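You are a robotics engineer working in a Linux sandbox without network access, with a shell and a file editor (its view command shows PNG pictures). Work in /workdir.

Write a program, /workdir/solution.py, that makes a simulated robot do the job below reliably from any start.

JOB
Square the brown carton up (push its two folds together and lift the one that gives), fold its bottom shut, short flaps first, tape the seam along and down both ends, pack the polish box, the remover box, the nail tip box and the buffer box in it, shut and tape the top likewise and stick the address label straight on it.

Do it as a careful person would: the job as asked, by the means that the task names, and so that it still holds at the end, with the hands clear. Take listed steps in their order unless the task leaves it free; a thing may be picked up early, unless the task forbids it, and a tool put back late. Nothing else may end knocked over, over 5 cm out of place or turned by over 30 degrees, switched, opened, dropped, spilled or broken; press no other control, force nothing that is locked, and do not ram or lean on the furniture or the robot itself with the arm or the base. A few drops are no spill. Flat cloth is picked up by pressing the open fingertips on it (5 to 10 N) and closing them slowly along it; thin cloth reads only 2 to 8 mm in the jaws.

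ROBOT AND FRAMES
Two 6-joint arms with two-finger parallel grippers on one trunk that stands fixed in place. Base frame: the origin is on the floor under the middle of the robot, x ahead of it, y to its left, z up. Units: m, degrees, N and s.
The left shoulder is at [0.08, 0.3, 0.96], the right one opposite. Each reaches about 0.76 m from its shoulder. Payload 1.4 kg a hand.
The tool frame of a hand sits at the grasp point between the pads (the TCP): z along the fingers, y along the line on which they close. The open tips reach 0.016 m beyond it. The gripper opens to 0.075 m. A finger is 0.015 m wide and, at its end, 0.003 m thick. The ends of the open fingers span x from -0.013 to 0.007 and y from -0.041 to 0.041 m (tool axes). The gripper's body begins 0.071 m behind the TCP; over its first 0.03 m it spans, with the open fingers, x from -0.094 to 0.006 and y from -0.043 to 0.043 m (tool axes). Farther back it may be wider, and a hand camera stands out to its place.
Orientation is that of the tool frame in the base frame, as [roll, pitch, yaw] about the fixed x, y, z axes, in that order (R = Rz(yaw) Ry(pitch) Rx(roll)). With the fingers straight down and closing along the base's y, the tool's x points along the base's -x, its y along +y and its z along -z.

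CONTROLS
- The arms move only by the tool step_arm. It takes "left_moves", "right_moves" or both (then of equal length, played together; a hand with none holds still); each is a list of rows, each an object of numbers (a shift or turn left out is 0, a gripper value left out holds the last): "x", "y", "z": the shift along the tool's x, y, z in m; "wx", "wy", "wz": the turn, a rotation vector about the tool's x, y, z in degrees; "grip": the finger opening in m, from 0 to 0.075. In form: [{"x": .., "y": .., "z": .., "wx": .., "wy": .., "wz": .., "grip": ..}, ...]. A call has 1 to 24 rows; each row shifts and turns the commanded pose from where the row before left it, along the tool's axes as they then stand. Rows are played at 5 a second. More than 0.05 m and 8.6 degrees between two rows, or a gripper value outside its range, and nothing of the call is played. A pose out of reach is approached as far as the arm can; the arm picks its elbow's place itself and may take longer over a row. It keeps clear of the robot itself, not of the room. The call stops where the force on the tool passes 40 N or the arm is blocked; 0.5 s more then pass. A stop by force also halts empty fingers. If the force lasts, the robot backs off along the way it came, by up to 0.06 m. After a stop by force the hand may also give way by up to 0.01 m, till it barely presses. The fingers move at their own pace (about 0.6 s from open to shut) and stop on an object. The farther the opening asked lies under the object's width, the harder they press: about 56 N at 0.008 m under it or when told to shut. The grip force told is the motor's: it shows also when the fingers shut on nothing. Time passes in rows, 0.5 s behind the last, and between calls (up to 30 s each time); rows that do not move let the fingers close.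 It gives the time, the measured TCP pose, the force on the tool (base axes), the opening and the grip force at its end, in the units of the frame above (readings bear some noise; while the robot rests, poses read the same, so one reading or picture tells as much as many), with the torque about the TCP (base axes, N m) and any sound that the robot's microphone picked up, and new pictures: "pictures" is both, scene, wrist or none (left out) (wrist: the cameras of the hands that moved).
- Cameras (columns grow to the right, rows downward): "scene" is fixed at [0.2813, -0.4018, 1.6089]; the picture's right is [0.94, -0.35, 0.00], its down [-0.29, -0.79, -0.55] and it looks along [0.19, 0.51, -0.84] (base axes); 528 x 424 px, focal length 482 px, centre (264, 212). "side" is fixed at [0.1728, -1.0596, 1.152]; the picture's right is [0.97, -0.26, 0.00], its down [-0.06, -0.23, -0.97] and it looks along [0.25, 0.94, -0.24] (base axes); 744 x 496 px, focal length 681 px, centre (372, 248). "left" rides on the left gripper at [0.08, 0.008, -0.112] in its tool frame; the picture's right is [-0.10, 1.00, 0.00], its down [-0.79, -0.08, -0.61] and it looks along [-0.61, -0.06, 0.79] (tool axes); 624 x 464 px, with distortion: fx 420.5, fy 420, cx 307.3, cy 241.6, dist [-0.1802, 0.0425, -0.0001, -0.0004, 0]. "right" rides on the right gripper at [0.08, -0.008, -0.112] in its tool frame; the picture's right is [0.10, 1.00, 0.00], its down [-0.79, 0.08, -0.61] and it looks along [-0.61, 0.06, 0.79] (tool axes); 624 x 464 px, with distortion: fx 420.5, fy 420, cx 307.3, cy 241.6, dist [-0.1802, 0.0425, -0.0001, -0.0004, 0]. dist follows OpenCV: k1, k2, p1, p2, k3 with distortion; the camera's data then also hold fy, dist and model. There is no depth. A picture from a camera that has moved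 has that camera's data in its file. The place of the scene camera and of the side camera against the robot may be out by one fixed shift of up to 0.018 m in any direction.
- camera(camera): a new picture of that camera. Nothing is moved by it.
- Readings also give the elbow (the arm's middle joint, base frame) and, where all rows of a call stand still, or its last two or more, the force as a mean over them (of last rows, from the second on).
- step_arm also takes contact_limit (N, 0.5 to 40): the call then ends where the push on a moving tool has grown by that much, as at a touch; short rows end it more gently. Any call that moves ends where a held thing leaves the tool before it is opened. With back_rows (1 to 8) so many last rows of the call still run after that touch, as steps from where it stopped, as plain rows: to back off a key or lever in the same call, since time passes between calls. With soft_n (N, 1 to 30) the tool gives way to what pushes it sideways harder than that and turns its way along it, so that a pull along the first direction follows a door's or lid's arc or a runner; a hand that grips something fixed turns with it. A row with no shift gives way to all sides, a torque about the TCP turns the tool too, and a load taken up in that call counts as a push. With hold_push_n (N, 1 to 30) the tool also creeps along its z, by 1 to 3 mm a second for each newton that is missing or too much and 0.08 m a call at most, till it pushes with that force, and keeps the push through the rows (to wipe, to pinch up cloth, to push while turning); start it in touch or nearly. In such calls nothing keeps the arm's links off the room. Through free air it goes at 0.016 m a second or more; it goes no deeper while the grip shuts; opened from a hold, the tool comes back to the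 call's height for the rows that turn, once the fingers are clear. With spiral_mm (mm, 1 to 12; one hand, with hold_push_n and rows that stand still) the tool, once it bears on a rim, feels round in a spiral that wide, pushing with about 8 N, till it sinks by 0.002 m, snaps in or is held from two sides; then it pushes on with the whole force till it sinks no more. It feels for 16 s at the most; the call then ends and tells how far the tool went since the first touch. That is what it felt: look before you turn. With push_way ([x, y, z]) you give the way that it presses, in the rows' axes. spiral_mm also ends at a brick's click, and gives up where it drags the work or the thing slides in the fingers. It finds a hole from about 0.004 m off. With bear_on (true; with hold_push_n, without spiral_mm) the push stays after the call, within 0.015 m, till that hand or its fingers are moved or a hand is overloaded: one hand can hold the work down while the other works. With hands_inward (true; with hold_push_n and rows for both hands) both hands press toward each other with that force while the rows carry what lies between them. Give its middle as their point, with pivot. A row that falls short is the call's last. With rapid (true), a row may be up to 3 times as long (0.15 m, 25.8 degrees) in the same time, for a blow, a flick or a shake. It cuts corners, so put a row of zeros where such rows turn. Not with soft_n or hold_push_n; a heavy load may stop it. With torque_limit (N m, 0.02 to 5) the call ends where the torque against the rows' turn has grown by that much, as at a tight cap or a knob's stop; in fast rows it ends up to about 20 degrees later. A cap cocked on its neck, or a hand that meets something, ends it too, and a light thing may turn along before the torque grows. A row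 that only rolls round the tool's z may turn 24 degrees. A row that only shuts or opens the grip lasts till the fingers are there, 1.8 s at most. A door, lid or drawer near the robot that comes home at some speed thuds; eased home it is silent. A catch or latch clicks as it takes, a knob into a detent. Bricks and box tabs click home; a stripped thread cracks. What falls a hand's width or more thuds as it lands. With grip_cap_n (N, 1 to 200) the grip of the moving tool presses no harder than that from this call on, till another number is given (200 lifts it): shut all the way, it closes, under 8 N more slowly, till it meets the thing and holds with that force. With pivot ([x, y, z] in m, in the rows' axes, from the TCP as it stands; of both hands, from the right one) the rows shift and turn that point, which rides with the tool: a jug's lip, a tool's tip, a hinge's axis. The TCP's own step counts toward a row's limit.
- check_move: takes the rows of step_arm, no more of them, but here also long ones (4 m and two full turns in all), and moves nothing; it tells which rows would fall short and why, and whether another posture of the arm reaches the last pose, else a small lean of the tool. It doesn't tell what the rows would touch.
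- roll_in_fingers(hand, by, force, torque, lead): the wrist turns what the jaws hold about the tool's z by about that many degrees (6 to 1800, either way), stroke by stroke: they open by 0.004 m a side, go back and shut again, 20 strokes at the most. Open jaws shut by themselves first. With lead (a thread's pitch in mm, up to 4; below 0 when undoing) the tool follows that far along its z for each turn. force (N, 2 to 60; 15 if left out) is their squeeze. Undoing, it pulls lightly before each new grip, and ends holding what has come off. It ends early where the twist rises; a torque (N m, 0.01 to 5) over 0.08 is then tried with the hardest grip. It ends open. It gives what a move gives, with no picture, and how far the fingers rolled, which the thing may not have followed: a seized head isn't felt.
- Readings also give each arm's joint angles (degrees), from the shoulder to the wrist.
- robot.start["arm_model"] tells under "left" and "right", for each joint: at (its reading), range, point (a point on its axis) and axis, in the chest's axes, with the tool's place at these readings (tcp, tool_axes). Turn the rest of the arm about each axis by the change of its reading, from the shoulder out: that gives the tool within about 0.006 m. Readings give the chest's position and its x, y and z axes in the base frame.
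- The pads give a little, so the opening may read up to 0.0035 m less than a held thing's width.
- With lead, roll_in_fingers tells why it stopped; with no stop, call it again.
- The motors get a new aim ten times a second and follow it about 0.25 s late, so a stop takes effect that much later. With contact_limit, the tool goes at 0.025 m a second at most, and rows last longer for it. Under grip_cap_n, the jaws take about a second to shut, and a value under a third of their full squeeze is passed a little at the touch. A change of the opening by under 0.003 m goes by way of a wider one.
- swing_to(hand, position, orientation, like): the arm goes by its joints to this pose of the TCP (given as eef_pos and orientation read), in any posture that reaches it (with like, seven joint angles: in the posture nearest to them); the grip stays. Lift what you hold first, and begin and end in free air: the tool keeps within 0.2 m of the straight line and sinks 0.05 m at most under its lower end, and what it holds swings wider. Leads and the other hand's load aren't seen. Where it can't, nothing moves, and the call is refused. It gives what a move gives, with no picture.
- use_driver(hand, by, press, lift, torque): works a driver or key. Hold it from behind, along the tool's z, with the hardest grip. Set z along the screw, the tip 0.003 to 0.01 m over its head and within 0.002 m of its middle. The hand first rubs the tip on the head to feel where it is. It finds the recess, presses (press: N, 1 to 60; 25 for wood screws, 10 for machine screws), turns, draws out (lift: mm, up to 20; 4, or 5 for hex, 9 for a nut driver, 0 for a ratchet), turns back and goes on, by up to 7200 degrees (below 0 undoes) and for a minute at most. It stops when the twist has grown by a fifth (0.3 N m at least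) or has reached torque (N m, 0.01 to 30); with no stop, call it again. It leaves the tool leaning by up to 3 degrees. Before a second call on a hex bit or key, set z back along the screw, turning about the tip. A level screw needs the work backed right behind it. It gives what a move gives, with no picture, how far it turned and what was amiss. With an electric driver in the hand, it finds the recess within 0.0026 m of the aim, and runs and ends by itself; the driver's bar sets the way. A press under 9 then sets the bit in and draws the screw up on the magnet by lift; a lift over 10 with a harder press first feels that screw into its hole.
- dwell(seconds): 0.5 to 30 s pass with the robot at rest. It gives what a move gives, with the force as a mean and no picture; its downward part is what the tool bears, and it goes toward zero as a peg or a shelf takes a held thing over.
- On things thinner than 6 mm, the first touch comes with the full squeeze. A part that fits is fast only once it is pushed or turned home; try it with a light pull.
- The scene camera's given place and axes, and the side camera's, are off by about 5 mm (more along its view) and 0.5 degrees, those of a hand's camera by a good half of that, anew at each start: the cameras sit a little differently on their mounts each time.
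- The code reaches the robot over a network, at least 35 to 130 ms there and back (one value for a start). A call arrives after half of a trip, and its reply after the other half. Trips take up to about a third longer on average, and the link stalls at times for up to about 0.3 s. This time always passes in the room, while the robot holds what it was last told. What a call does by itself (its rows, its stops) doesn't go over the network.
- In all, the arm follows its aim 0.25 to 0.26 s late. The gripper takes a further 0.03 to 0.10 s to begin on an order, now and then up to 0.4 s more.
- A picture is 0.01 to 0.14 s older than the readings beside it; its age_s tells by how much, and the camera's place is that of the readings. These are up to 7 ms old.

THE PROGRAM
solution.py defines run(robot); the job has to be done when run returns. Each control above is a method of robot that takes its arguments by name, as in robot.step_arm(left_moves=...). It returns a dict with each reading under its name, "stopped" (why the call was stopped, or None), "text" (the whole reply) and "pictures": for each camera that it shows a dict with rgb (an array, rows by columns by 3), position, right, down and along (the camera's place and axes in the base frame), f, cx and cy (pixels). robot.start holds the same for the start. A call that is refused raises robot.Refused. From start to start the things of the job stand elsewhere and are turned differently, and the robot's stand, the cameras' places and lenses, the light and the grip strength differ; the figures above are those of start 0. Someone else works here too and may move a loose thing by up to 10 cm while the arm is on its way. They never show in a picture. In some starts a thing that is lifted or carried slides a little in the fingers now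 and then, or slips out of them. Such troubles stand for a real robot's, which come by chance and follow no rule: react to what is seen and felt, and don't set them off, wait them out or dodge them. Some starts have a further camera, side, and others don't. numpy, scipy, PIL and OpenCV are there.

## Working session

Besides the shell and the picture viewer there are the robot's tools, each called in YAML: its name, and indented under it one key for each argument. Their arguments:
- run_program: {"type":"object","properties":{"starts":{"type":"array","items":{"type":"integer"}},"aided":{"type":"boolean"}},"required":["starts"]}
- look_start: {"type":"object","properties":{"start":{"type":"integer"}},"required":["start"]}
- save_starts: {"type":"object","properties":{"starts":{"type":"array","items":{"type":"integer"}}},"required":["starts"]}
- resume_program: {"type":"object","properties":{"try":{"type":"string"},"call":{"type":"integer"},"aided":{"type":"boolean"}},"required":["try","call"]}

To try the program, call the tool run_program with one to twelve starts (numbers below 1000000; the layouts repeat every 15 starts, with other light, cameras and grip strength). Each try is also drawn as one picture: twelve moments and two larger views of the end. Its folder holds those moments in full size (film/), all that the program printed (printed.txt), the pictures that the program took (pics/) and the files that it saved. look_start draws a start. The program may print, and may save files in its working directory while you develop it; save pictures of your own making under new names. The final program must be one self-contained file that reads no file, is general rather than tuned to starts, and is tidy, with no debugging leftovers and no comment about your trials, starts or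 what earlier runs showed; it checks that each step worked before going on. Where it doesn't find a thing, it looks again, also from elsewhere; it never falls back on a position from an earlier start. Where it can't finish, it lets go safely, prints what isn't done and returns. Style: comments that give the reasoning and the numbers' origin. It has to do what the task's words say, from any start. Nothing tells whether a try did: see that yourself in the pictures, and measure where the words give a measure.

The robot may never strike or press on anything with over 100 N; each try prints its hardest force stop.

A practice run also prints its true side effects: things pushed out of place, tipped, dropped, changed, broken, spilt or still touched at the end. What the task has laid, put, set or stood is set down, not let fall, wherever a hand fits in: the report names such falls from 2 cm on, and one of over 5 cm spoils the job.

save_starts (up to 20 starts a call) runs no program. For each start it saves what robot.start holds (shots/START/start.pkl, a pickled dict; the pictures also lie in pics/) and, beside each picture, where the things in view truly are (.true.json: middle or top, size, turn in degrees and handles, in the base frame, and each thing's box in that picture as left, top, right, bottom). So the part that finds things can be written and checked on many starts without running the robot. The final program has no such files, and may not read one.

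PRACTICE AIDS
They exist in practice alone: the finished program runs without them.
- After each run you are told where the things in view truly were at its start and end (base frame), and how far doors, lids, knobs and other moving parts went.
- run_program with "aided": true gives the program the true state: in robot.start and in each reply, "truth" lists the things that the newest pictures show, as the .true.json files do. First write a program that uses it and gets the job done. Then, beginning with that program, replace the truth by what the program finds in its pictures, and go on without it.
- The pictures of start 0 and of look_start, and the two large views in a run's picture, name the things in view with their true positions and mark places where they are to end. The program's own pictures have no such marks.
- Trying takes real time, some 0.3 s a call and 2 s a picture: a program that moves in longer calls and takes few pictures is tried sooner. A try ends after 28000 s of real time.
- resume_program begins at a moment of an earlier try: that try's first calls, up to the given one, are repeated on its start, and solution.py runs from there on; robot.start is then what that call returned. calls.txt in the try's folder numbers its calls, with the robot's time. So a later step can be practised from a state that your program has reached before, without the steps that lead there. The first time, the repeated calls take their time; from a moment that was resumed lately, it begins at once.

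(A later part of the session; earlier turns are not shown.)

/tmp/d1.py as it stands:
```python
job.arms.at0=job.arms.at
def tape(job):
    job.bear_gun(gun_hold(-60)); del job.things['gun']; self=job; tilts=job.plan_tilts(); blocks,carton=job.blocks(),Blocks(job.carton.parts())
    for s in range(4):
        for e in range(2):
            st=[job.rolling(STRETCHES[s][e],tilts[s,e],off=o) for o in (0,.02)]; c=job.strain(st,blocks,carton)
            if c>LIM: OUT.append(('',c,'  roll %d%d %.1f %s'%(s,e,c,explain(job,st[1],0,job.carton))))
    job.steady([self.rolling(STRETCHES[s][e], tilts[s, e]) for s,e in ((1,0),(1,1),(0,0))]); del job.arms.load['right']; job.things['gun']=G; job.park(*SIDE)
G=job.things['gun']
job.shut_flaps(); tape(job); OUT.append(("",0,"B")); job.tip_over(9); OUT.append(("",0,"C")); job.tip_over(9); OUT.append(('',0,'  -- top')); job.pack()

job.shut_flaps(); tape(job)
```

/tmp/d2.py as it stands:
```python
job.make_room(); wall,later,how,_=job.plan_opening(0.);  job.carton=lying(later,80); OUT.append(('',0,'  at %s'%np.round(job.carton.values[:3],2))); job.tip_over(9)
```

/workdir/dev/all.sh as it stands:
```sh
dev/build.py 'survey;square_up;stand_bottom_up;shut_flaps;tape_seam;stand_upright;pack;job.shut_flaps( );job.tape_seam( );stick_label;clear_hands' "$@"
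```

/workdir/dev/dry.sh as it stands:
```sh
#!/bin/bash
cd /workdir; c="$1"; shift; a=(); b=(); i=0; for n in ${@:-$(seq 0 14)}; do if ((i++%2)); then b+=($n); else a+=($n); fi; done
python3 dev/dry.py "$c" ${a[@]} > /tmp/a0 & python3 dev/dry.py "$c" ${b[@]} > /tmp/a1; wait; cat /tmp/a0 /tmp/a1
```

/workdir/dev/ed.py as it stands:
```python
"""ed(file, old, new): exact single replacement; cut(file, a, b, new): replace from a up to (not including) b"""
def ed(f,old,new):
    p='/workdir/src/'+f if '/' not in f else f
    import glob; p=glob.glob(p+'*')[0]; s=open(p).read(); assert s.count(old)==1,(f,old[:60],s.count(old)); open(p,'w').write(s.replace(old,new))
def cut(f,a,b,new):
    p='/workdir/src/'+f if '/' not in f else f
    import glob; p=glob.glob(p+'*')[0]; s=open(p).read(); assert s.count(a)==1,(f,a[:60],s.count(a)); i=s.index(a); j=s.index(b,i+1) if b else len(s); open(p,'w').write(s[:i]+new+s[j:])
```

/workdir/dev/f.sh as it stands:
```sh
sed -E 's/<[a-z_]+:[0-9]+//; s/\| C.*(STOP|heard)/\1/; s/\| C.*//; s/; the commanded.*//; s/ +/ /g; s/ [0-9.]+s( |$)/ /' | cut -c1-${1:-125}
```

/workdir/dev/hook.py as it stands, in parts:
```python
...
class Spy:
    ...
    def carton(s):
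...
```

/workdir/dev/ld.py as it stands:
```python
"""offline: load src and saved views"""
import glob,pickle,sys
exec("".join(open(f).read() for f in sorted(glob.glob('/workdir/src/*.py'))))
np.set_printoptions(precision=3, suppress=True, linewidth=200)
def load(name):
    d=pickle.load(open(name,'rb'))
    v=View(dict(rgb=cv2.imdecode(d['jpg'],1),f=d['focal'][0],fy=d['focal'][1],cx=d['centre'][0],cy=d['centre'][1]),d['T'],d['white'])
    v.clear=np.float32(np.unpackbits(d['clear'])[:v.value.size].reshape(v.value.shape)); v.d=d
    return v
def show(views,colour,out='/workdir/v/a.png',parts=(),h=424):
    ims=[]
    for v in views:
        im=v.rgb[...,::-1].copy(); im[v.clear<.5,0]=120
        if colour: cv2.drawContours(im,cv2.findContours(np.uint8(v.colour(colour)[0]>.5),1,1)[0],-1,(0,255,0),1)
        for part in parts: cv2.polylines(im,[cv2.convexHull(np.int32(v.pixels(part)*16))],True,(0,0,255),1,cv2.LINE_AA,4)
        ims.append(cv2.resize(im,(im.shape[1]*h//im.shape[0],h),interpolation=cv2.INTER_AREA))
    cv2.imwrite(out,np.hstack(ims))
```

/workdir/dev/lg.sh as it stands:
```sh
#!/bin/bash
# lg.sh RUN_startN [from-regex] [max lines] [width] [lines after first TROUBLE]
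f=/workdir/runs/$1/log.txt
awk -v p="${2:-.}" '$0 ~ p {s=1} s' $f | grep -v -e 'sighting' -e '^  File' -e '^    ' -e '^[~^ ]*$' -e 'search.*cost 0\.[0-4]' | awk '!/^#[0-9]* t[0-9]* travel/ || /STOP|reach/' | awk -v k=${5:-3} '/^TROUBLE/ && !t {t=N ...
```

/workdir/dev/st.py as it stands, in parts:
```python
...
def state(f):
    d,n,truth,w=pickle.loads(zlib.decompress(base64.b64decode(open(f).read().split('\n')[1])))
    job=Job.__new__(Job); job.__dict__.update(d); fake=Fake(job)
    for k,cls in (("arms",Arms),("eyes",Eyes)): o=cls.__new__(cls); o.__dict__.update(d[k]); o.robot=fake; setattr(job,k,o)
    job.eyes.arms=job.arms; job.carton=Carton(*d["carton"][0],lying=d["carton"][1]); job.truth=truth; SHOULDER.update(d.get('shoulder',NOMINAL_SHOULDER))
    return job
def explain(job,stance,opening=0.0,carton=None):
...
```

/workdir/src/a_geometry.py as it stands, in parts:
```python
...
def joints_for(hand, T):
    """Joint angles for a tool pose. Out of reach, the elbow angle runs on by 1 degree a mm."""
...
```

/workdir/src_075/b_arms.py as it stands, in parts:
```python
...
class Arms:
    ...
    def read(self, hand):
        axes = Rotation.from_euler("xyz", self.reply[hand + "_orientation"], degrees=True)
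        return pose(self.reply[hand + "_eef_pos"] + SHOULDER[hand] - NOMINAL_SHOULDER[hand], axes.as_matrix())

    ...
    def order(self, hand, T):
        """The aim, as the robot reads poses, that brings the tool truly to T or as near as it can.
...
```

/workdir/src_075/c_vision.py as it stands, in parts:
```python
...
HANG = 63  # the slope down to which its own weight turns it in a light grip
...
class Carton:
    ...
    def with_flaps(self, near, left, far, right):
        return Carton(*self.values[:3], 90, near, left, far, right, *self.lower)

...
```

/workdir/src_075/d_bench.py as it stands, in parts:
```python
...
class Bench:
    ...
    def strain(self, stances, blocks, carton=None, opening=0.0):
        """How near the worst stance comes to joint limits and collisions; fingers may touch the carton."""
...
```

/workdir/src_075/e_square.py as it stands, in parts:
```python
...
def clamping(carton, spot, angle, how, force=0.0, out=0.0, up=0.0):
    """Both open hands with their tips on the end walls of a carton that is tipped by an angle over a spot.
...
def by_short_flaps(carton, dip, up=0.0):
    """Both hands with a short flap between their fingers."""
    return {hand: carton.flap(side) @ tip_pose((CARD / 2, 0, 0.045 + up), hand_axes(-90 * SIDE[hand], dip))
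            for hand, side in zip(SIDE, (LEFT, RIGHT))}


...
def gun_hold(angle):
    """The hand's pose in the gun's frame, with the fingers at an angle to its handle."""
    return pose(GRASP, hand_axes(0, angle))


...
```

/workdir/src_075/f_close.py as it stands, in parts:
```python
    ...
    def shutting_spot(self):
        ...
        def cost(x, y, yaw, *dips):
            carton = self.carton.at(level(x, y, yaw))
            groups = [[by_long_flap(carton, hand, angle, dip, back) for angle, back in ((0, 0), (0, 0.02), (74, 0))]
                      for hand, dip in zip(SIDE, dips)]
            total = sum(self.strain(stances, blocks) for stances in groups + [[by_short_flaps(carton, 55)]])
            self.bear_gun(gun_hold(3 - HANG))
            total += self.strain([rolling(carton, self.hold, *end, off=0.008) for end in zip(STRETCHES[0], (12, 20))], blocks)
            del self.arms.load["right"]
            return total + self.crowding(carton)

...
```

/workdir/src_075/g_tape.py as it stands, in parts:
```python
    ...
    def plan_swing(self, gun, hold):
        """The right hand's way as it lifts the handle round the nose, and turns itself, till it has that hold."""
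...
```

```bash
cd /workdir; sed -n '/^class Carton/,$p' src/c_vision.py; grep -n "^[A-Z_, ]* = " src/c_vision.py; cat dev/dry.py
```

```text
class Carton:
    """The carton's place and shape.

    Its frame is at its middle, with y along its length and z toward its upper flaps. When it lies,
    those point toward the robot. corner is the angle between its walls: 90 when it is square.
    Flaps are listed near, left, far, right; at 0 they are open in line with their walls, at 90 shut.
    """

    def __init__(self, x, y, yaw, corner, *flaps, lying=False):
        self.values = vec(x, y, yaw, corner, *(flaps or [0] * 8))
        self.lying, self.corner = lying, corner
        self.upper, self.lower = self.values[4:8], self.values[8:]
        self.spot = level(x, y, yaw)
        if lying:
            self.frame = self.spot @ pose((0, 0, CARD + WIDTH / 2 * sin(corner)), turn(Y, -90))
        else:  # on its lower flaps if they are open
            self.frame = self.spot @ pose((0, 0, HEIGHT / 2 + (CARD if min(self.lower) > 60 else FLAP)))
        self.rim = self.frame @ pose((0, 0, HEIGHT / 2))

    def at(self, spot):
        return Carton(*spot[:2, 3], yaw_of(spot), *self.values[3:], lying=self.lying)

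    def tipped(self):
        """The carton after a quarter turn away from the robot."""
        flaps = self.values[4:] if self.lying else self.values[4:][[6, 5, 4, 7, 2, 1, 0, 3]]
        return Carton(*self.values[:3], 90, *flaps, lying=not self.lying)

    def with_flaps(self, near, left, far, right):
        return Carton(*self.values[:3], 90, near, left, far, right, *self.lower)

    def wall(self, side):
        """A pose in the middle of a wall's inner face, with x outward; half the wall's length and height."""
        across = WIDTH / 2 * vec(sin(self.corner), -cos(self.corner), 0)
        middle, outward = ((-across, 180), (Y * LENGTH / 2, self.corner),
                           (across, 0), (-Y * LENGTH / 2, self.corner + 180))[side]
        # The short flaps hinge one thickness lower, to lie under the long ones.
        half, high = (WIDTH / 2, HEIGHT / 2 - CARD) if side % 2 else (LENGTH / 2, HEIGHT / 2)
        return self.frame @ pose(middle, turn(UP, outward)), half, high

    def flap(self, side, angle=None):
        """A pose in the middle of an upper flap's crease, with x outward and z along the flap."""
        wall, _, high = self.wall(side)
        return wall @ pose((0, 0, high), turn(Y, -(self.upper[side] if angle is None else angle)))

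    def parts(self):
        """Its four walls and eight flaps as cuboids."""
        parts = []
        for side in range(4):
            wall, half, high = self.wall(side)
            parts.append(apply(wall, cuboid(0, CARD, -half, half, -high, high)))
            for s, angle in ((1, self.upper[side]), (-1, self.lower[side])):
                hinge = wall @ pose((0, 0, s * high), turn(Y, -s * angle))
                parts.append(apply(hinge, cuboid(0, CARD, 0.002 - half, half - 0.002, 0, s * FLAP)))
        return parts
8:COLOURS = {"pink": (-12, 21, 0.1, 0.22), "red": (4, 13, 0.25, 0.55), "yellow": (54, 9, 0.35, 0.55),
11:EYE = vec(0.08, 0.0, -0.112)  # a hand's camera in its tool frame
202:            T = pose(picture["position"], Rotation.from_matrix(axes).as_matrix())
207:        T = arms.at(camera) @ self.mount[camera] if camera in SIDE else self.mount[camera]
224:LENGTH, WIDTH, HEIGHT = 0.21, 0.15, 0.096  # the carton, between its creases
225:FLAP, CARD = 0.075, 0.0035
226:END, BROAD = LENGTH / 2 + CARD, WIDTH / 2 + CARD  # from its middle to the outside of its walls
227:NEAR, LEFT, FAR, RIGHT = range(4)
228:BOARD = TABLE + 0.006  # top of the two work boards
229:GREEN_BOARD = cuboid(-0.17, 0.17, -0.115, 0.115, -0.006, 0.006)
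230:BOXES = {"polish box": ("pink", (0.098, 0.05, 0.034)), "remover box": ("teal", (0.096, 0.038, 0.038)),
234:LABEL = cuboid(-0.045, 0.045, -0.03, 0.03, 0.0, 0.0005)
235:FEEDER = cuboid(-0.021, 0.097, -0.06, 0.06, -0.075, 0.0)
236:LABEL_ON_BOARD = vec(0.068, -0.019, 0.081)
239:HANDLE = cuboid(-0.06, 0.06, -0.011, 0.011, -0.017, 0.017)
240:HUB = drum(0.142, 0.029, 0.036, 0.024, 0.027)
241:ROLL = drum(0.142, 0.029, 0.052, -0.024, 0.024)
242:ROLLER, ROLLER_RADIUS = vec(0.235, -0.032, 0.0), 0.012
243:LEAD = np.vstack([drum(*ROLLER[:2], ROLLER_RADIUS, -0.024, 0.024), ROLL[4:6]])  # tape from roll to roller
244:GRASP = vec(-0.006, 0.0, 0.008)  # where the pads hold it, and what it swivels about
245:HANG = 63  # the slope down to which its own weight turns it in a light grip
246:GUN_HALF = 0.029  # half its thickness
247:NOSE = ROLLER + (ROLLER_RADIUS, 0, -GUN_HALF)  # what stays on the board when the handle is lifted
248:GUN_POINTS = np.vstack([HANDLE, ROLL, drum(*ROLLER[:2], ROLLER_RADIUS, -GUN_HALF, GUN_HALF)[::3],
250:GUN_WEIGHT, GUN_MIDDLE = 4.7, vec(0.11, 0.015, 0.0)
251:GUN_BOARD = cuboid(-0.06, 0.28, -0.068, 0.092, -GUN_HALF - 0.05, -GUN_HALF)
"""dry.py 'steps' layouts... : planning costs with an ideal robot and no vision"""
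exec(open('/workdir/dev/st.py').read())
import sys
def where():
    f=sys._getframe(2); out=[]
    while f:
        if isinstance(f.f_locals.get("self"),Bench) and f.f_code.co_name not in("<lambda>","<genexpr>","plan","approach","close_in","choose"): out.append(f.f_code.co_name+(':'+f.f_locals['hand'][0] if 'hand' in f.f_locals else '')+(':'+f.f_locals['name'][:3] if 'name' in f.f_locals else ''))
        f=f.f_back
    return out[0] if out else ''
_search=search; OUT=[]; LAST=[]
_strain=Bench.strain
def strain(s,stances,blocks,carton=None,opening=0.0):
    LAST.append((stances,opening,carton)); del LAST[:-6]; return _strain(s,stances,blocks,carton,opening)
Bench.strain=strain
def search(cost,*r):
    p=_search(cost,*r); LAST.clear(); c=cost(*p)
    if c>LIM or where().split(':')[0] in SHOW:
        why='; '.join(sorted({e for st,o,k in LAST for x in st for e in explain(JOB,x,o,JOB.carton if k or 'pick' in where() or 'hand_over' in where() else None).split('; ') if e})) if c>LIM else ''
        OUT.append((where(),c,'  %s [%s] %.1f %s'%(where(),' '.join('%.3g'%round(v,3) for v in p),c,why[:150])))
    else: OUT.append((where(),c,None))
    return p
LIM=float(os.environ.get('LIM',1)); SHOW=os.environ.get('SHOW','').split(',')
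class Dry(Job):
    def see_carton(s,*a,**k): pass
    def fit_carton(s,*a,**k): return 1
    def find_box(s,*a,**k): pass
    def find_gun(s,*a,**k): pass
    def is_inside(s,*a): return True
    def pinch(s,*a): pass
    def tip_over(s,f): Job.tip_over(s,0.)
    def expect(s,*a): pass
    def travel(s,goal,grip=None):
        for h,T in goal.items(): s.arms.aim[h]=s.arms.order(h,T)
        s.arms.move(goal,grip=grip)
def dry(n):
    global JOB
    job=JOB=surveyed(n); job.__class__=Dry; job.eyes.views=lambda *a:[]
    job.arms.shut=lambda *h,**k: (job.arms.reply.update({h[0]+'_gripper_width':.044}),.044)[1]
    return job
def report(n,job):
    print('layout',n,'edge %.2f'%job.edge); i=0
    while i<len(OUT):
        pair=OUT[i][0].startswith(('pick','steady')); o=min(OUT[i:i+1+pair],key=lambda o:o[1]); i+=1+pair
        if o[2]: print(o[2])
    OUT.clear()
if __name__=='__main__':
  for n in map(int,sys.argv[2:]):
    job=dry(n)
    try: exec(sys.argv[1])
    except Trouble as t: OUT.append(('',9,'  TROUBLE %s'%t))
    report(n,job)
```

```bash
cd /workdir; cat > /tmp/e.py <<'E'
exec(open('/workdir/dev/ed.py').read())
ed('f_',"""            total = sum(self.strain(stances, blocks) for stances in groups + [[by_short_flaps(carton, 55)]])
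""","""            if min(carton.lower) < 60:  # it is turned over from there
                groups.append([clamping(carton.with_flaps(*[90] * 4), carton.spot, 0, (-50, 38, 38, 0), out=0.02)])
            total = sum(self.strain(stances, blocks) for stances in groups + [[by_short_flaps(carton, 55)]])
""")
E
python3 /tmp/e.py; dev/all.sh >/dev/null; time SHOW=shutting_spot LIM=2.5 dev/dry.sh "$(cat /tmp/d2.py /tmp/d1.py)" 2>&1 | cut -c1-210
```

```text
layout 0 edge 0.29
  at [ 0.45 -0.06  0.  ]
  shutting_spot [0.417 -0.041 -9.82 18.6 2.85] 0.2 
B
C
  -- top
  shutting_spot [0.42 -0.002 -10.2 18.4 8.34] 0.0 
layout 2 edge 0.35
  at [ 0.48 -0.13 -1.3 ]
  shutting_spot [0.464 -0.049 -4.91 13.9 1.75] 1.2 
B
C
  -- top
  shutting_spot [0.44 -0.025 -9.21 30 18] 1.1 
layout 4 edge 0.30
  at [ 0.46 -0.06  0.  ]
  shutting_spot [0.428 -0.04 -8.1 18.4 1.76] 0.3 
B
C
  -- top
  shutting_spot [0.411 -0.031 -12.7 16.8 24.3] 0.0 
layout 6 edge 0.25
  at [ 0.4  -0.17 -9.97]
  plan_tipping [0.369 -0.084 -6.97 -48.5 28.5 38 0.181] 3.5 l q3=77; l q3=83; r q2=162; r q3=87; r q3=90; r q5=-108; r q5=-121
  shutting_spot [0.41 -0.084 -12.6 14.1 8.13] 1.0 
B
C
  -- top
  shutting_spot [0.386 -0.09 -17.6 15.6 19.1] 0.0 
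layout 8 edge 0.18
  at [ 0.38 -0.06  1.25]
  shutting_spot [0.397 -0.02 -6.64 16.4 2.95] 0.2 
B
C
  -- top
  shutting_spot [0.382 0.02 -10.8 20.3 15] 0.0 
layout 10 edge 0.29
  at [ 0.45 -0.06  0.  ]
  shutting_spot [0.418 -0.037 -8.3 17 13.2] 0.6 
B
C
  -- top
  shutting_spot [0.408 -0.02 -10.8 12.2 23.7] 0.1 
layout 12 edge 0.23
  at [ 0.39 -0.16 -6.95]
  plan_tipping [0.349 -0.048 -4.62 -44.4 26.7 38 0.377] 3.7 l q3=78; l q3=84; r q3=87; r q3=90; r q5=-109; r q5=-121
  shutting_spot [0.414 -0.059 -11.5 11.1 2.72] 0.4 
B
C
  -- top
  shutting_spot [0.358 -0.07 -17.7 30 28.3] 0.6 
layout 14 edge 0.30
  at [ 0.46 -0.06  0.  ]
  shutting_spot [0.43 -0.041 -8.17 17.1 1.61] 0.3 
B
C
  -- top
  shutting_spot [0.429 -0 -9.51 22.7 7.5] 0.0 
layout 1 edge 0.35
  plan_opening [0 0 0 -0.03 11 13.9 58 74.1] 13.4 l arm7-feeder -0; l fing-feeder -9
  at [ 0.49 -0.19 -9.38]
  plan_tipping [0.455 -0.091 -2.03 -66.9 38 37.5 1] 10.5 l arm14-feeder 3; l arm4-feeder 2; l fing-feeder -6; l q2=39; l q2=41; l q3=79; r q2=49; r q2=52; r q3=95; r q3=99; r q5=-107
  shutting_spot [0.479 -0.094 -9.92 3.01 2.7] 2.8 l q2=50; l q4=10; l q4=5; l q4=6; r q4=1; r q4=3; r q4=4; r q5=-111
B
C
  plan_tipping [0.411 -0.102 -5.83 -70.8 38 24.2 1] 2.7 l arm14-feeder 7; l fing-feeder 0; l fing-feeder 3; l q3=-82; l q3=-83; r q2=163; r q2=164; r q3=-88; r q3=77
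  -- top
  shutting_spot [0.447 -0.116 -14.3 8.33 3.66] 7.6 l arm4-feeder -7; l q2=32; l q2=44; l q4=10; l q4=9; r q3=78; r q4=2; r q4=4; r q4=5; r q5=-112
  take_hold:l [12.7] 12.0 l arm14-feeder 13; l arm5-feeder -7; l fing-feeder -5; l q2=24; l q2=32; l q4=13; r arm4-carton 12
  roll 00 5.9 r q2=37; r fing-feeder 1
layout 3 edge 0.13
  at [ 0.37 -0.12  0.17]
  plan_tipping [0.271 -0.035 -4.53 -32.4 21.4 38 0.582] 2.6 l q3=82; r q3=85; r q3=88; r q5=-108; r q5=-119
  shutting_spot [0.398 -0.022 -7.05 16.7 3.1] 0.2 
B
C
  -- top
  shutting_spot [0.395 -0.02 -11.3 14 8.9] 0.2 
layout 5 edge 0.28
  at [ 0.44 -0.15 -8.64]
  shutting_spot [0.414 -0.061 -11.2 12.9 2.38] 0.5 
B
C
  -- top
  shutting_spot [0.391 -0.076 -15.9 29.8 20] 0.0 
layout 7 edge 0.33
  at [  0.48  -0.17 -10.12]
  shutting_spot [0.458 -0.07 -8.22 7.8 1.78] 1.2 
B
C
  -- top
  shutting_spot [0.432 -0.071 -11.7 12.2 11.7] 0.5 
layout 9 edge 0.30
  at [  0.47  -0.18 -10.89]
  shutting_spot [0.417 -0.077 -8.86 17.9 3.52] 2.1 
B
C
  -- top
  shutting_spot [0.407 -0.083 -14.9 11.8 15] 0.3 
layout 11 edge 0.24
  at [ 0.39 -0.13 -3.57]
  shutting_spot [0.398 -0.027 -7.43 13.2 14.6] 0.5 
B
C
  -- top
  shutting_spot [0.388 -0.017 -10.7 13.7 9.73] 0.2 
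layout 13 edge 0.25
  at [  0.4   -0.18 -11.28]
  plan_tipping [0.373 -0.106 -8.1 -54 32.4 38 0.536] 3.0 l q3=77; l q3=82; r q2=161; r q2=166; r q3=86; r q3=89; r q5=-107; r q5=-120
  shutting_spot [0.416 -0.087 -12.8 9.63 7.79] 1.0 
B
C
  -- top
  shutting_spot [0.36 -0.106 -17 30 15.3] 0.6 
real	5m43.934s
user	9m0.040s
sys	0m0.318s
```

```bash
cd /workdir; dev/lg.sh 075_start22 "== square_up" 60 200 40 | grep -v "fit_carton\|follow" | head -50; dev/lg.sh 075_start22 "== tape_seam" 30 220 6
```

```text
== square_up (call 50)
#57 open_folds:1370 L[.439 -.022 .759] R[.58 -.371 .763] e[-6 3 2] | C[.531 -.19 .746] y23 p0 w2 
#58 open_folds:1371 R[.586 -.375 .758] 
#59 open_folds:1374 L[.437 -.023 .74 ] e[-1 -1 4] F[-2 2 8] R[.587 -.372 .742] e[1 1 5] F[-2 -1 9] | C[.532 -.19 .747] y23 p-0 r2 w2 
#60 open_folds:1390 L[.453 -.045 .749] e[-5 9 -7] R[.569 -.346 .75 ] | C[.54 -.201 .747] y22 p-0 r2 w2 
TROUBLE open_folds:1393 a finger slid over its fold
#61 square_up:1296 L[.452 -.039 .797] R[.571 -.352 .797] | C[.542 -.201 .746] y22 p1 w2 
#72 open_folds:1370 L[.452 -.034 .759] R[.595 -.388 .757] 
#73 open_folds:1374 L[.451 -.033 .74 ] e[1 -1 4] F[-3 3 8] R[.595 -.388 .737] F[2 -1 5] 
#74 open_folds:1390 L[.457 -.043 .743] e[-13 21 -13] F[-4 6 -1] R[.59 -.379 .743] e[15 -22 -3] F[0 -5 0] | C[.543 -.199 .747] y21 p0 w2 
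#75 open_folds:1392 L[.459 -.035 .744] e[-50 98 -80] R[.588 -.383 .742] e[69 -93 -31] F[-4 2 1] | C[.543 -.202 .746] y18 p0 w2 STOP stopped in row 11 (left hand): the arm was blocked; the commanded po
TROUBLE open_folds:1392 stopped in row 11 (left hand): the arm was blocked; the commanded pose is now the measured one
#76 square_up:1296 L[.464 -.035 .795] e[5 -4 2] R[.582 -.385 .791] e[-6 2 -3] F[-4 0 -1] | C[.538 -.201 .785] y16 p18 r1 w2 
#89 open_folds:1370 L[.474 -.028 .761] R[.551 -.386 .764] e[-32 9 0] 
#90 open_folds:1371 R[.584 -.396 .76 ] | C[.522 -.213 .747] y16 p1 r1 w2 
#91 open_folds:1374 L[.474 -.028 .741] e[0 2 4] F[-2 2 7] R[.583 -.395 .738] 
#92 open_folds:1390 L[.479 -.039 .743] e[-11 22 -13] F[0 4 0] R[.578 -.386 .743] e[10 -20 -2] F[2 -5 0] | C[.522 -.211 .747] y16 p0 r1 w2 
#93 open_folds:1392 L[.483 -.033 .747] e[-38 107 -85] R[.57 -.388 .743] e[54 -98 -35] | C[.522 -.209 .746] y11 p1 r1 w2 STOP stopped in row 12 (left hand): the arm was blocked; the commanded pose is n
TROUBLE open_folds:1392 stopped in row 12 (left hand): the arm was blocked; the commanded pose is now the measured one
#94 square_up:1296 L[.487 -.032 .796] R[.568 -.39 .793] F[-4 0 -1] | C[.52 -.209 .792] y9 p22 w2 
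#107 open_folds:1370 L[.503 -.018 .761] R[.555 -.39 .762] e[-16 5 1] | C[.517 -.211 .747] y10 p1 r1 w2 
#108 open_folds:1371 R[.571 -.397 .758] 
#109 open_folds:1374 L[.502 -.02 .741] e[-1 0 4] F[-3 4 6] R[.571 -.397 .737] F[0 0 4] 
#110 open_folds:1390 L[.505 -.032 .746] e[-8 19 -10] F[-1 6 -1] R[.567 -.386 .746] e[7 -20 -3] F[-1 -4 0] | C[.516 -.21 .747] y10 p0 r1 w2 
#111 open_folds:1392 L[.524 -.042 .756] e[-9 90 -68] F[0 27 0] R[.548 -.377 .758] e[27 -88 -27] F[1 -29 1] | C[.517 -.21 .755] y3 p0 r2 w8 
#112 open_folds:1394 L[.515 -.028 .746] e[-3 33 -18] F[1 8 0] R[.553 -.356 .83 ] e[3 -30 -5] F[3 -9 3] | C[.514 -.193 .787] y6 p0 r1 w35 
#113 open_folds:1397 L[.504 -.022 .748] e[-5 15 -10] R[.551 -.3 .875] e[2 -15 -1] F[3 -4 6] | C[.508 -.164 .811] y9 p0 r1 w62 
#114 open_folds:1399 L[.513 -.05 .752] e[-1 12 -5] F[-2 6 -2] R[.484 -.277 .889] e[3 -14 3] F[-2 -6 10] | C[.483 -.165 .822] y-5 p-0 r2 w86 
== tape_seam (call 180)
#181 follow:831 R[.416 -.165 .974] e[1 1 -4] 
#182 follow:832 R[.388 -.228 1.011] w75 
 fit51 fit_carton:929 card m1.00 .463 -.084 -8.6 3.4 .5 true C[ .46 -.082 .864] y-8 p90 w87 B90
#185 follow:831 R[.431 -.343 .942] w75 
#186 follow:832 R[.393 -.498 .86 ] w70 
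 fit52 seek:1062 red m0.97 .421 -.498 -6.9 true ([.431, -.498, .775], -7.0)
 fit53 seek:1062 red m1.00 .435 -.500 173.1 true ([.431, -.498, .775], -7.0)
#188 take_gun:1671 R[.424 -.5 .768] w70 | C[.459 -.082 .864] y-8 p90 w87 B90 
#189 take_gun:1672 R[.423 -.5 .767] w22 G(-7 -1 -8 a64) 
#190 take_gun:1675 R[.541 -.513 .954] e[-4 0 -11] w22 G(-1 -1 14 a-32) | C[.46 -.082 .864] y-8 p90 w87 B90 
#191 take_gun:1675 R[.6 -.519 .986] e[-1 1 -13] w22 G(-8 -1 18 a-62) | C[.46 -.082 .864] y-8 p90 w87 bB84 fB82 lB90 rB90 STOP stopped in row 10 (right hand): the arm was blocked; the commanded pose is now the measure 
TROUBLE take_gun:1675 stopped in row 10 (right hand): the arm was blocked; the commanded pose is now the measured one
ite_slips(self.lay_tape, bare, attempt)
<run_path>.Trouble: stopped in row 10 (right hand): the arm was blocked; the commanded pose is now the measured one
```

```bash
cd /workdir; grep "^#19[01] " runs/075_start22/log.txt | cut -c1-600; sed -n '/^19[01]/p' runs/075_start22/calls.txt | cut -c1-300; cat > /tmp/t1.py <<'E'
exec(open('/workdir/dev/st.py').read())
np.set_printoptions(precision=3,suppress=True)
job=state('runs/075_start22/state_shut_flaps.txt')
print(job.arms.offset)
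way=job.plan_swing(job.places['gun'],gun_hold(-HANG))
for w in way[::3]+way[-1:]:
    T=w['right']; print(T[:3,3],joints_for('right',T).round(), joints_for('right',job.arms.order('right',T)).round(), explain(job,w,.03,job.carton))
print(job.things['leaflet'])
E
python3 /tmp/t1.py; grep -h "blocked" runs/0[5-7]*/log.txt | grep STOP | sed -E 's/<[a-z_]+:[0-9]+//; s/\| C.*STOP//; s/; the comm.*//' | cut -c1-200
```

```text
#190 t377 take_gun:1675<lay_tape:1854 R[.541 -.513 .954] e[-4 0 -11] F[-1 1 -2] w22 G(-1 -1 14 a-32) | C[.46 -.082 .864] y-8 p90 r0 w87 bB90 fB90 lB90 rB90 fT1 lT0 
#191 t380 take_gun:1675<lay_tape:1854 R[.6 -.519 .986] e[-1 1 -13] F[0 0 0] w22 G(-8 -1 18 a-62) | C[.46 -.082 .864] y-8 p90 r0 w87 bB84 fB82 lB90 rB90 fT1 lT0 STOP stopped in row 10 (right hand): the arm was blocked; the commanded pose is now the measure 
190 377.2 s step_arm
191 380.3 s step_arm
{'left': array([-0.173,  0.019,  0.283,  1.854,  0.659, -2.309]), 'right': array([-0.186,  0.195,  0.498,  9.6  , -1.976, -2.082])}
[ 0.416 -0.498  0.785] [-34.  24. 123.  10.  79. -24.] [-34.  23. 123.   0.  81. -22.] r fing-gun 3
[ 0.432 -0.5    0.841] [-36.  12. 129.   3.  73. -23.] [-36.  12. 128.  -6.  75. -21.] 
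[ 0.458 -0.504  0.893] [-36.   5. 131.  -6.  67. -19.] [-36.   5. 131. -15.  69. -17.] 
[ 0.493 -0.508  0.939] [-36.   4. 132. -19.  64. -13.] [-36.   4. 131. -29.  66. -11.] 
[ 0.535 -0.513  0.974] [-34.   9. 131. -37.  64.  -6.] [-34.   9. 130. -47.  66.  -4.] 
[ 0.584 -0.519  0.998] [-31.  19. 126. -57.  66.   0.] [-31.  19. 125. -67.  68.   2.] 
[ 0.584 -0.519  0.998] [-31.  19. 126. -57.  66.   0.] [-31.  19. 125. -67.  68.   2.] 
[array([[ 0.702, -0.469,  0.692],
       [ 0.787, -0.469,  1.01 ],
       [ 0.702,  0.031,  0.692],
       [ 0.787,  0.031,  1.01 ],
       [ 0.798, -0.469,  0.666],
       [ 0.884, -0.469,  0.985],
       [ 0.798,  0.031,  0.666],
       [ 0.884,  0.031,  0.985]])]
#123 t252 travel:760 L[.512 -.044 1.06 ] e[58 -39 84] F[-1 0 7] w5  stopped in row 6 (left hand): the arm was blocked
#168 t328 fold_short_flaps:1281 L[.337 .21 1.013] e[-8 15 59] F[0 0 0] w39 R[.14 .245 .941] e[-10 -5 33] F[-1 1 2] w40  stopped in row 10 (left hand): the arm was blocked (upper arm on the other arm)
#203 t413 travel:765 R[.592 -.38 1.174] e[-6 -1 102] F[6 -3 4] w22 STOP stopped in row 13 (right hand): the arm was blocked
#597 t1185 travel:803 L[.547 .228 .958] e[8 -24 137] F[-2 -2 -1] w30 STOP stopped in row 9 (left hand): the arm was blocked
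#570 t1146 roll:1651 R[.473 .022 1.061] e[-13 -50 31] F[5 -1 13] w22 STOP stopped in row 10 (left hand): the arm was blocked (forearm on the other arm)
#61 t105 put_gun_back:1569 R[.601 -.54 .986] e[-8 0 -35] F[-1 1 -2] w22 G(-18 -13 -13 a-49)  stopped in row 8 (right hand): the arm was blocked
#477 t1025 follow:821 L[.54 .238 1.049] e[4 -24 228] F[-1 -1 0] w30 STOP stopped in row 6 (left hand): the arm was blocked (forearm on something outside)
#478 t1027 follow:821 L[.553 .239 1.023] e[18 -22 202] F[-1 -1 -1] w30 STOP stopped in row 5 (left hand): the arm was blocked
#50 t92 follow:821 L[.481 -.003 .865] e[-1 0 1] F[0 -1 0] w0 R[.628 -.355 .871] e[10 -2 7] F[-5 1 0] w0  stopped in row 7 (right hand): the arm was blocked
#75 t122 open_folds:1392 L[.459 -.035 .744] e[-50 98 -80] F[-1 2 -1] w0 R[.588 -.383 .742] e[69 -93 -31] F[-4 2 1] w0  stopped in row 11 (left hand): the arm was blocked
#93 t150 open_folds:1392 L[.483 -.033 .747] e[-38 107 -85] F[-1 2 0] w0 R[.57 -.388 .743] e[54 -98 -35] F[-2 -2 -1] w0  stopped in row 12 (left hand): the arm was blocked
#191 t380 take_gun:1675 R[.6 -.519 .986] e[-1 1 -13] F[0 0 0] w22 G(-8 -1 18 a-62)  stopped in row 10 (right hand): the arm was blocked
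#459 t953 follow:832 R[.375 -.312 1.174] e[306 -209 62] F[1 -1 2] w22  stopped in row 3 (right hand): the arm was blocked
```

View /workdir/runs/075_start22/film.png

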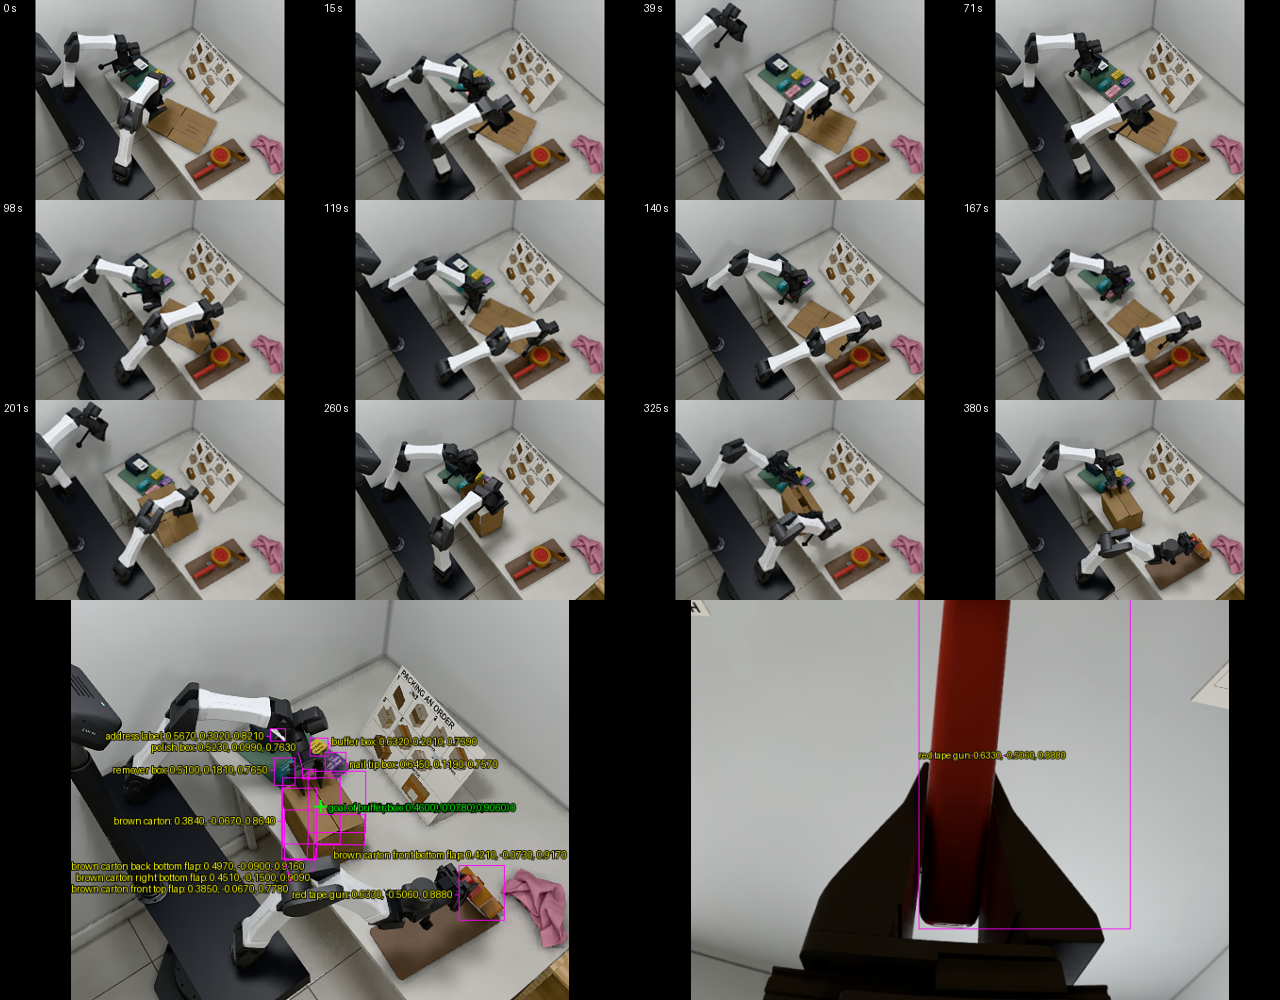

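```bash
cd /workdir; grep -l -e "^#61 t105 put_gun_back" -e "^#50 t92 follow:821.*blocked" -e "^#459 t953 follow" -e "^#203 t413 travel.*blocked" runs/0*/log.txt; cat > /tmp/t2.py <<'E'
exec(open('/workdir/dev/st.py').read())
np.set_printoptions(precision=1,suppress=True)
seen={}
for f in sorted(glob.glob('runs/0[5-7]*_start*/state_survey.txt')):
    n=int(f.split('start')[1].split('/')[0])
    try: seen[n]=state(f).arms.offset
    except Exception as e: pass
for n in sorted(seen): print(n,seen[n]['left'][3:],seen[n]['right'][3:])
E
python3 /tmp/t2.py; grep -B3 -A3 "^#459 t953 follow" runs/0*/log.txt | dev/f.sh 200
```

```text
runs/058_start0/log.txt
runs/071_start7/log.txt
runs/072_start7/log.txt
runs/075_start23/log.txt
0 [-1.1 -1.2 -2. ] [-1.2  1.9 -0.5]
1 [ 0.5 -1.3  0.9] [ 0.8 -0.6  5.4]
2 [-1.9 -1.4  4.3] [ 0.9  0.  -0.8]
3 [ 2.8 -0.7  0.4] [1.1 2.  1.5]
4 [ 0.9 -0.1  4.6] [-0.7  1.2  2.5]
5 [2.2 0.  0.9] [ 0.1 -1.1 -2.7]
6 [-0.8 -0.6  0.4] [ 1.2  1.5 -0.5]
7 [ 2.1  0.6 -2.8] [ 9.7 -2.2 -1.7]
8 [ 1.4  1.8 -3.1] [-1.6 -0.5 -0.1]
9 [ 2.  -1.9 -1.3] [-0.5 -2.8  3.5]
10 [0.4 0.8 0.3] [-1.6  0.5 -0.2]
11 [-1.2 -0.9 -1.5] [ 1.   2.6 -0. ]
12 [-1.1  0.8  1.8] [-1.   0.9 -3.1]
13 [-1.8  2.3 -0.2] [-0.3 -1.9  3.3]
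14 [-1.3  0.9  0.5] [-1.8 -0.2 -1.2]
15 [-0.9 -1.2 -1.7] [-1.1  1.9 -0.8]
16 [ 0.7 -1.3  1.3] [ 0.9 -0.5  4.9]
18 [ 2.9 -0.8  0.5] [1.2 1.8 1.4]
20 [ 2.8 -0.2  1.3] [-0.7 -1.1 -2.7]
21 [-0.9 -0.7  0.7] [ 1.3  1.6 -0.9]
22 [ 1.9  0.7 -2.3] [ 9.6 -2.  -2.1]
23 [ 1.7  1.8 -4. ] [-1.7 -0.5  0.3]
25 [0.5 0.7 0. ] [-2.1  0.7  0.1]
26 [-1.1 -0.8 -1. ] [ 0.5  2.8 -0.4]
27 [-1.3  0.9  1.6] [-1.   0.9 -2.8]
29 [-1.9  1.   0.7] [-2.4 -0.1 -1.8]
runs/075_start23/log.txt-#456 t949 follow:832 R[.384 -.389 1.11 ] e[130 -219 -10] F[1 -3 5] w22 
runs/075_start23/log.txt-#457 t951 follow:832 R[.384 -.342 1.147] e[218 -222 31] F[7 -5 13] w22 
runs/075_start23/log.txt-#458 t952 follow:832 R[.372 -.322 1.157] e[262 -216 44] F[6 -3 18] w22 right hand out of reach, approached as far as the arm can: row 2 (row 2: joint 4 at its end (1 is at the
runs/075_start23/log.txt:#459 t953 follow:832 R[.375 -.312 1.174] e[306 -209 62] F[1 -1 2] w22 STOP stopped in row 3 (right hand): the arm was blocked
runs/075_start23/log.txt-TROUBLE follow:832 stopped in row 3 (right hand): the arm was blocked
runs/075_start23/log.txt-#460 t959 follow:832 R[.379 -.383 1.136] e[8 -18 4] F[1 -6 11] w22 
runs/075_start23/log.txt-#461 t962 follow:832 R[.401 -.303 1.158] e[133 -131 35] F[5 -6 21] w22 
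```

```bash
cd /workdir; grep -h "held thing" runs/07*/log.txt | grep -v "^#" | cut -c1-220 | sort | uniq -c | sort -rn | head -4; awk '/== job.tape_seam/{s=1} s' runs/075_start23/log.txt | grep -v "follow\|fit5\|seek" | sed -n '22,62p' | sed -E 's/<[a-z_]+:[0-9]+//; s/ [bflr][BT]-?[0-9]+//g; s/ +/ /g; s/\b0\././g; s/ w22//; s/G\([^)]*\)//' | cut -c1-150
```

```text
      1 TROUBLE take_gun:1675<lay_tape:1854 stopped in row 24 (right hand): the held thing left the tool; the commanded pose is now the measured
      1 TROUBLE pick:1924<put_in:1990 stopped in row 3 (right hand): the held thing left the tool; the commanded pose is now the measured 
      1 TROUBLE follow:832<travel:821 stopped in row 17 (right hand): the held thing left the tool; the commanded pose is now the measured
      1 TROUBLE follow:821<travel:810 stopped in row 9 (right hand): the held thing left the tool; the commanded pose is now the measured 
```

```bash
cd /workdir; grep -h "search steady" runs/07[25]_*/log.txt | awk '{print $3,$4,$5,$6,$8}' | paste - - | head -40; grep -n "def gun" -A14 dev/*.py | head -30
```

```text
-0.0627 0.0338 -5.93 12 0.20	0.0651 0.0476 -97.3 26.9 0.84
-0.0595 -0.0424 -11 12 0.13	0.0624 0.048 -101 29.9 0.61
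-0.0605 0.0463 -5.08 12 0.29	0.054 -0.0248 -95 22.1 8.72
-0.061 0.0432 -6.99 12 0.21	0.054 -0.00675 -95 28.4 8.64
-0.0614 0.0474 -4.64 12 0.17	0.054 -0.0145 -95 26.2 8.66
-0.0574 0.0716 -60 12.1 0.19	0.0655 0.0548 -99.7 30.4 0.51
-0.0625 0.0332 8.72 12.1 0.01	0.0618 0.0532 -95 15.3 1.15
-0.0631 0.02 -16.4 12 0.14	0.0652 0.0651 -96.6 36.8 0.80
-0.0575 0.0736 -59.8 12 0.19	0.0637 0.0676 -99.9 37.8 0.60
-0.0584 0.0583 -60 16.8 0.14	0.0653 0.0368 -107 26.1 0.41
-0.0597 0.0759 -50.1 25.4 0.13	0.0659 0.0398 -101 23 0.88
-0.0619 0.0173 -18.3 12 0.16	0.0641 0.0567 -99.1 24.7 0.61
-0.0624 0.0397 -10 12 0.14	0.0644 0.0582 -101 26.7 0.47
-0.0603 0.0352 -7.06 14.2 0.01	0.065 0.0477 -98.1 27.8 0.73
-0.064 -0.00648 -21.2 14.6 0.12	0.062 0.048 -101 30 0.61
-0.059 0.0683 -53.3 12.1 0.02	0.0596 0.0591 -103 35.7 0.64
-0.0614 0.0245 -19.2 13.3 0.17	0.0607 0.0784 -95 12.1 1.22
-0.0611 0.0356 -6.77 15.3 0.01	0.0656 0.0462 -95.8 25.1 0.96
-0.06 0.0374 -13 13.9 0.00	0.0603 0.08 -101 35.4 1.20
-0.0604 0.0384 -13 13.7 0.00	0.0606 0.08 -101 35.4 1.19
-0.0608 0.0376 -13.1 13.7 0.00	0.06 0.08 -102 35.6 1.18
-0.0608 0.0373 -13.8 13.6 0.01	0.0606 0.08 -102 35.6 1.13
-0.066 -0.0499 -33.5 12.1 0.04	0.0634 0.0462 -97.4 26 0.93
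-0.0602 0.0366 -13.2 13.4 0.00	0.0659 0.0548 -95.6 22.6 0.92
-0.0625 0.0333 -14.3 12.3 0.00	0.0659 0.0551 -96 22.8 0.86
-0.066 -0.0562 -37.5 12.7 0.06	0.0639 0.0486 -100 29.8 0.59
-0.0642 -0.00613 -21.7 12.4 0.10	0.054 0.011 -95 12 2.50
-0.0597 0.0337 -8.4 12 0.23	0.054 -0.06 -95 12 32.28
-0.0602 0.0376 -5.5 14.2 0.00	0.0653 0.048 -98.2 28.1 0.71
-0.0614 0.0372 -4.64 15.2 0.00	0.0641 0.0489 -100 29.9 0.60
-0.0622 0.0737 -48.1 12.4 0.03	0.0627 0.0482 -101 29.9 0.61
-0.0611 0.0331 -9.15 14.5 0.02	0.0646 0.0533 -98.6 29.1 0.70
-0.0601 0.0749 -53.9 12 0.08	0.0645 0.0536 -100 28.3 0.54
-0.0642 -0.00617 -21.5 16.3 0.13	0.0659 0.0474 -96.5 26.4 0.86
-0.0632 0.0341 -6.22 15.6 0.01	0.0645 0.0488 -99.7 29.7 0.60
dev/e3.py:3:def gun_pose(p, heading, phi):
dev/e3.py-4-    """roller centre at p, travelling along heading, handle leaning phi from upright toward travel"""
dev/e3.py-5-    d = turn(UP, heading)[:, 0]
dev/e3.py-6-    g = -(math.cos(math.radians(phi)) * UP + math.sin(math.radians(phi)) * d)
dev/e3.py-7-    R = frame_zx(np.cross(UP, d), g)
dev/e3.py-8-    return tip_pose(p, R, ROLLER)
dev/e3.py-9-
dev/e3.py-10-def run(robot):
dev/e3.py-11-    b = Bot(robot)
dev/e3.py-12-    G0 = pose((0.39, -0.372, 0.775))
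dev/e3.py-13-    T0 = pose((0.425, -0.372, 0.772), hand_axes(0, 45))
dev/e3.py-14-    def up(T, z): return pose(T[:3, 3] + UP * z, T[:3, :3])
dev/e3.py-15-    b.path(right=up(T0, 0.07), left=tip_pose((0.45, 0.02, 0.77), hand_axes(-60, 75)), grip=dict(right=0.06))
dev/e3.py-16-    b.snap("right")
dev/e3.py-17-    b.path(left=tip_pose((0.45, 0.02, 0.73), hand_axes(-60, 75)), contact_limit=5, step=0.004)
--
dev/e4.py:3:def gun_pose(p, heading, phi):
dev/e4.py-4-    d = turn(UP, heading)[:, 0]
dev/e4.py-5-    g = -(math.cos(math.radians(phi)) * UP + math.sin(math.radians(phi)) * d)
dev/e4.py-6-    R = frame_zx(np.cross(UP, d), g)
dev/e4.py-7-    return tip_pose(p, R, ROLLER)
dev/e4.py-8-
dev/e4.py-9-def run(robot):
dev/e4.py-10-    b = Bot(robot)
dev/e4.py-11-    G0 = pose((0.39, -0.372, 0.775))
dev/e4.py-12-    T0 = pose((0.425, -0.372, 0.772), hand_axes(0, 45))
dev/e4.py-13-    H = inv(G0) @ T0
dev/e4.py-14-    RT = apply(inv(H), ROLLER)
dev/e4.py-15-    def G(x, y, z, phi, f=0): return pushing("right", gun_pose((x, y, z), 180, phi) @ H, vec(0, 0, -f), RT)
dev/e4.py-16-    def show(t):
```

```bash
cd /workdir; grep -n "^==" runs/075_start23/log.txt; awk '/search steady.*-0.0562/{s=1} s' runs/075_start23/log.txt | grep -v "follow\|fit5\|seek" | sed -n '1,44p' | sed -E 's/<[a-z_]+:[0-9]+//; s/ [bflr][BT]-?[0-9]+//g; s/ +/ /g; s/\b0\././g; s/ w22//; s/G\([^)]*\)//' | cut -c1-150
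```

```text
1:== survey (call 0)
68:== square_up (call 57)
96:== stand_bottom_up (call 79)
109:== shut_flaps (call 92)
157:== tape_seam (call 134)
 search steady:1842 -.066 -.0562 -37.5 12.7 cost .06 .7s
 search steady:1842 .0639 .0486 -100 29.8 cost .59 1.9s
#217 t460 steady:1844 L[.386 -.005 .942] e[-1 1 -2] F[1 -2 1] w52 | C[.375 -.053 .864] y-14 p90 r0 w89 
 fit66 fit_carton:929 card m1.00 .377 -.052 -14.3 2.8 .8 .2s true C[ .375 -.053 .864] y-14 p90 r-0 w89
#222 t470 steady:1847 L[.296 -.086 .915] e[17 -31 68] F[1 0 11] w0 | C[.375 -.053 .864] y-14 p90 r0 w89 left hand out of reach, approached as far as t
#223 t472 lay_tape:1869 R[.375 -.154 1.186] e[-7 -7 -19] F[0 -1 -6] heard: snap
#224 t473 roll:1801 R[.375 -.156 1.175] e[-7 -8 -20] F[1 1 -3] 
 roller off [ 1 -2 1] true [ 3 8 -2] 
#225 t475 roll:1801 R[.374 -.155 1.162] e[1 -2 1] F[0 -1 0] heard: rip
 roller off [ 1 -4 0] true [ 4 7 -1] 
#226 t476 roll:1801 R[.374 -.155 1.161] e[10 5 20] F[-1 -2 4] heard: rip
 roller off [ 0 -7 -3] true [ 6 6 -1] 
#227 t478 roll:1801 R[.38 -.133 1.161] e[10 4 20] F[0 -1 4] heard: rip
 roller off [ 2 -3 -3] true [ 6 11 0] 
#228 t479 roll:1801 R[.384 -.113 1.161] e[10 4 20] F[-1 -2 4] heard: rip
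 roller off [ 2 0 -2] true [ 8 14 -2] 
#229 t480 roll:1801 R[.387 -.094 1.162] e[10 5 20] F[0 -2 4] heard: rip
 roller off [ 1 -1 -2] true [ 4 14 0] 
#230 t482 roll:1801 R[.392 -.075 1.162] e[11 5 20] F[-1 -1 4] | C[.375 -.053 .864] y-14 p90 r-0 w89 heard: rip
 roller off [ 2 0 -2] true [ 8 15 0] 
#231 t483 roll:1801 R[.395 -.058 1.162] e[10 4 20] F[-1 -3 4] heard: rip
 roller off [ 1 -1 -2] true [ 5 14 0] 
#232 t485 roll:1801 R[.393 -.032 1.147] e[4 11 6] F[1 1 -6] | C[.375 -.053 .864] y-13 p90 r0 w89 
 roller off [-24 -1 -17] true [-23 17 -18] 
#233 t487 roll:1808 R[.403 -.046 1.179] e[-5 -7 -18] F[1 0 -5] | C[.375 -.053 .864] y-13 p90 r-0 w89 
#234 t489 lay_tape:1873 R[.425 .039 1.161] e[-5 -6 -12] F[-1 -3 -7] heard: snap
#235 t491 roll:1801 R[.428 .055 1.12 ] e[-5 -5 -10] F[-1 -2 -6] 
 roller off [ 0 -2 2] true [ 5 9 -6] 
#236 t493 roll:1801 R[.425 .038 1.116] e[1 11 -3] F[0 1 -5] 
 roller off [ 3 -14 -1] true [ 5 2 -9] 
#237 t494 roll:1801 R[.421 .024 1.114] e[6 19 0] F[2 3 -5] | C[.372 -.092 .864] y-24 p90 r0 w89 
 roller off [ 6 -52 -2] true [ 1 5 -11] 
#238 t497 roll:1808 R[.43 .057 1.121] e[-4 -6 -9] F[-1 -1 -5] 
#239 t498 roll:1801 R[.436 .052 1.118] e[-5 -5 -12] F[1 2 -3] 
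 roller off [ 1 -4 1] true [-4 50 -7] 
#240 t500 roll:1801 R[.428 .026 1.112] e[-3 1 -8] F[2 3 -3] 
 roller off [ 1 -49 -4] true [ -1 4 -14] 
#241 t502 roll:1808 R[.43 .058 1.121] e[-4 -5 -9] F[-1 -3 -4] 
#242 t503 roll:1801 R[.422 .058 1.119] e[-3 -3 -10] F[1 2 -3] 
 roller off [2 0 2] true [ 0 52 -7] 
#243 t504 roll:1801 R[.413 .031 1.112] e[-3 2 -7] F[0 3 -2] 
 roller off [ 0 -45 -5] true [ -4 9 -14] 
#244 t506 roll:1808 R[.429 .056 1.121] e[-5 -6 -9] F[0 -1 -5] 
#245 t508 roll:1801 R[.446 .048 1.119] e[-4 -7 -11] F[0 2 -3] 
```

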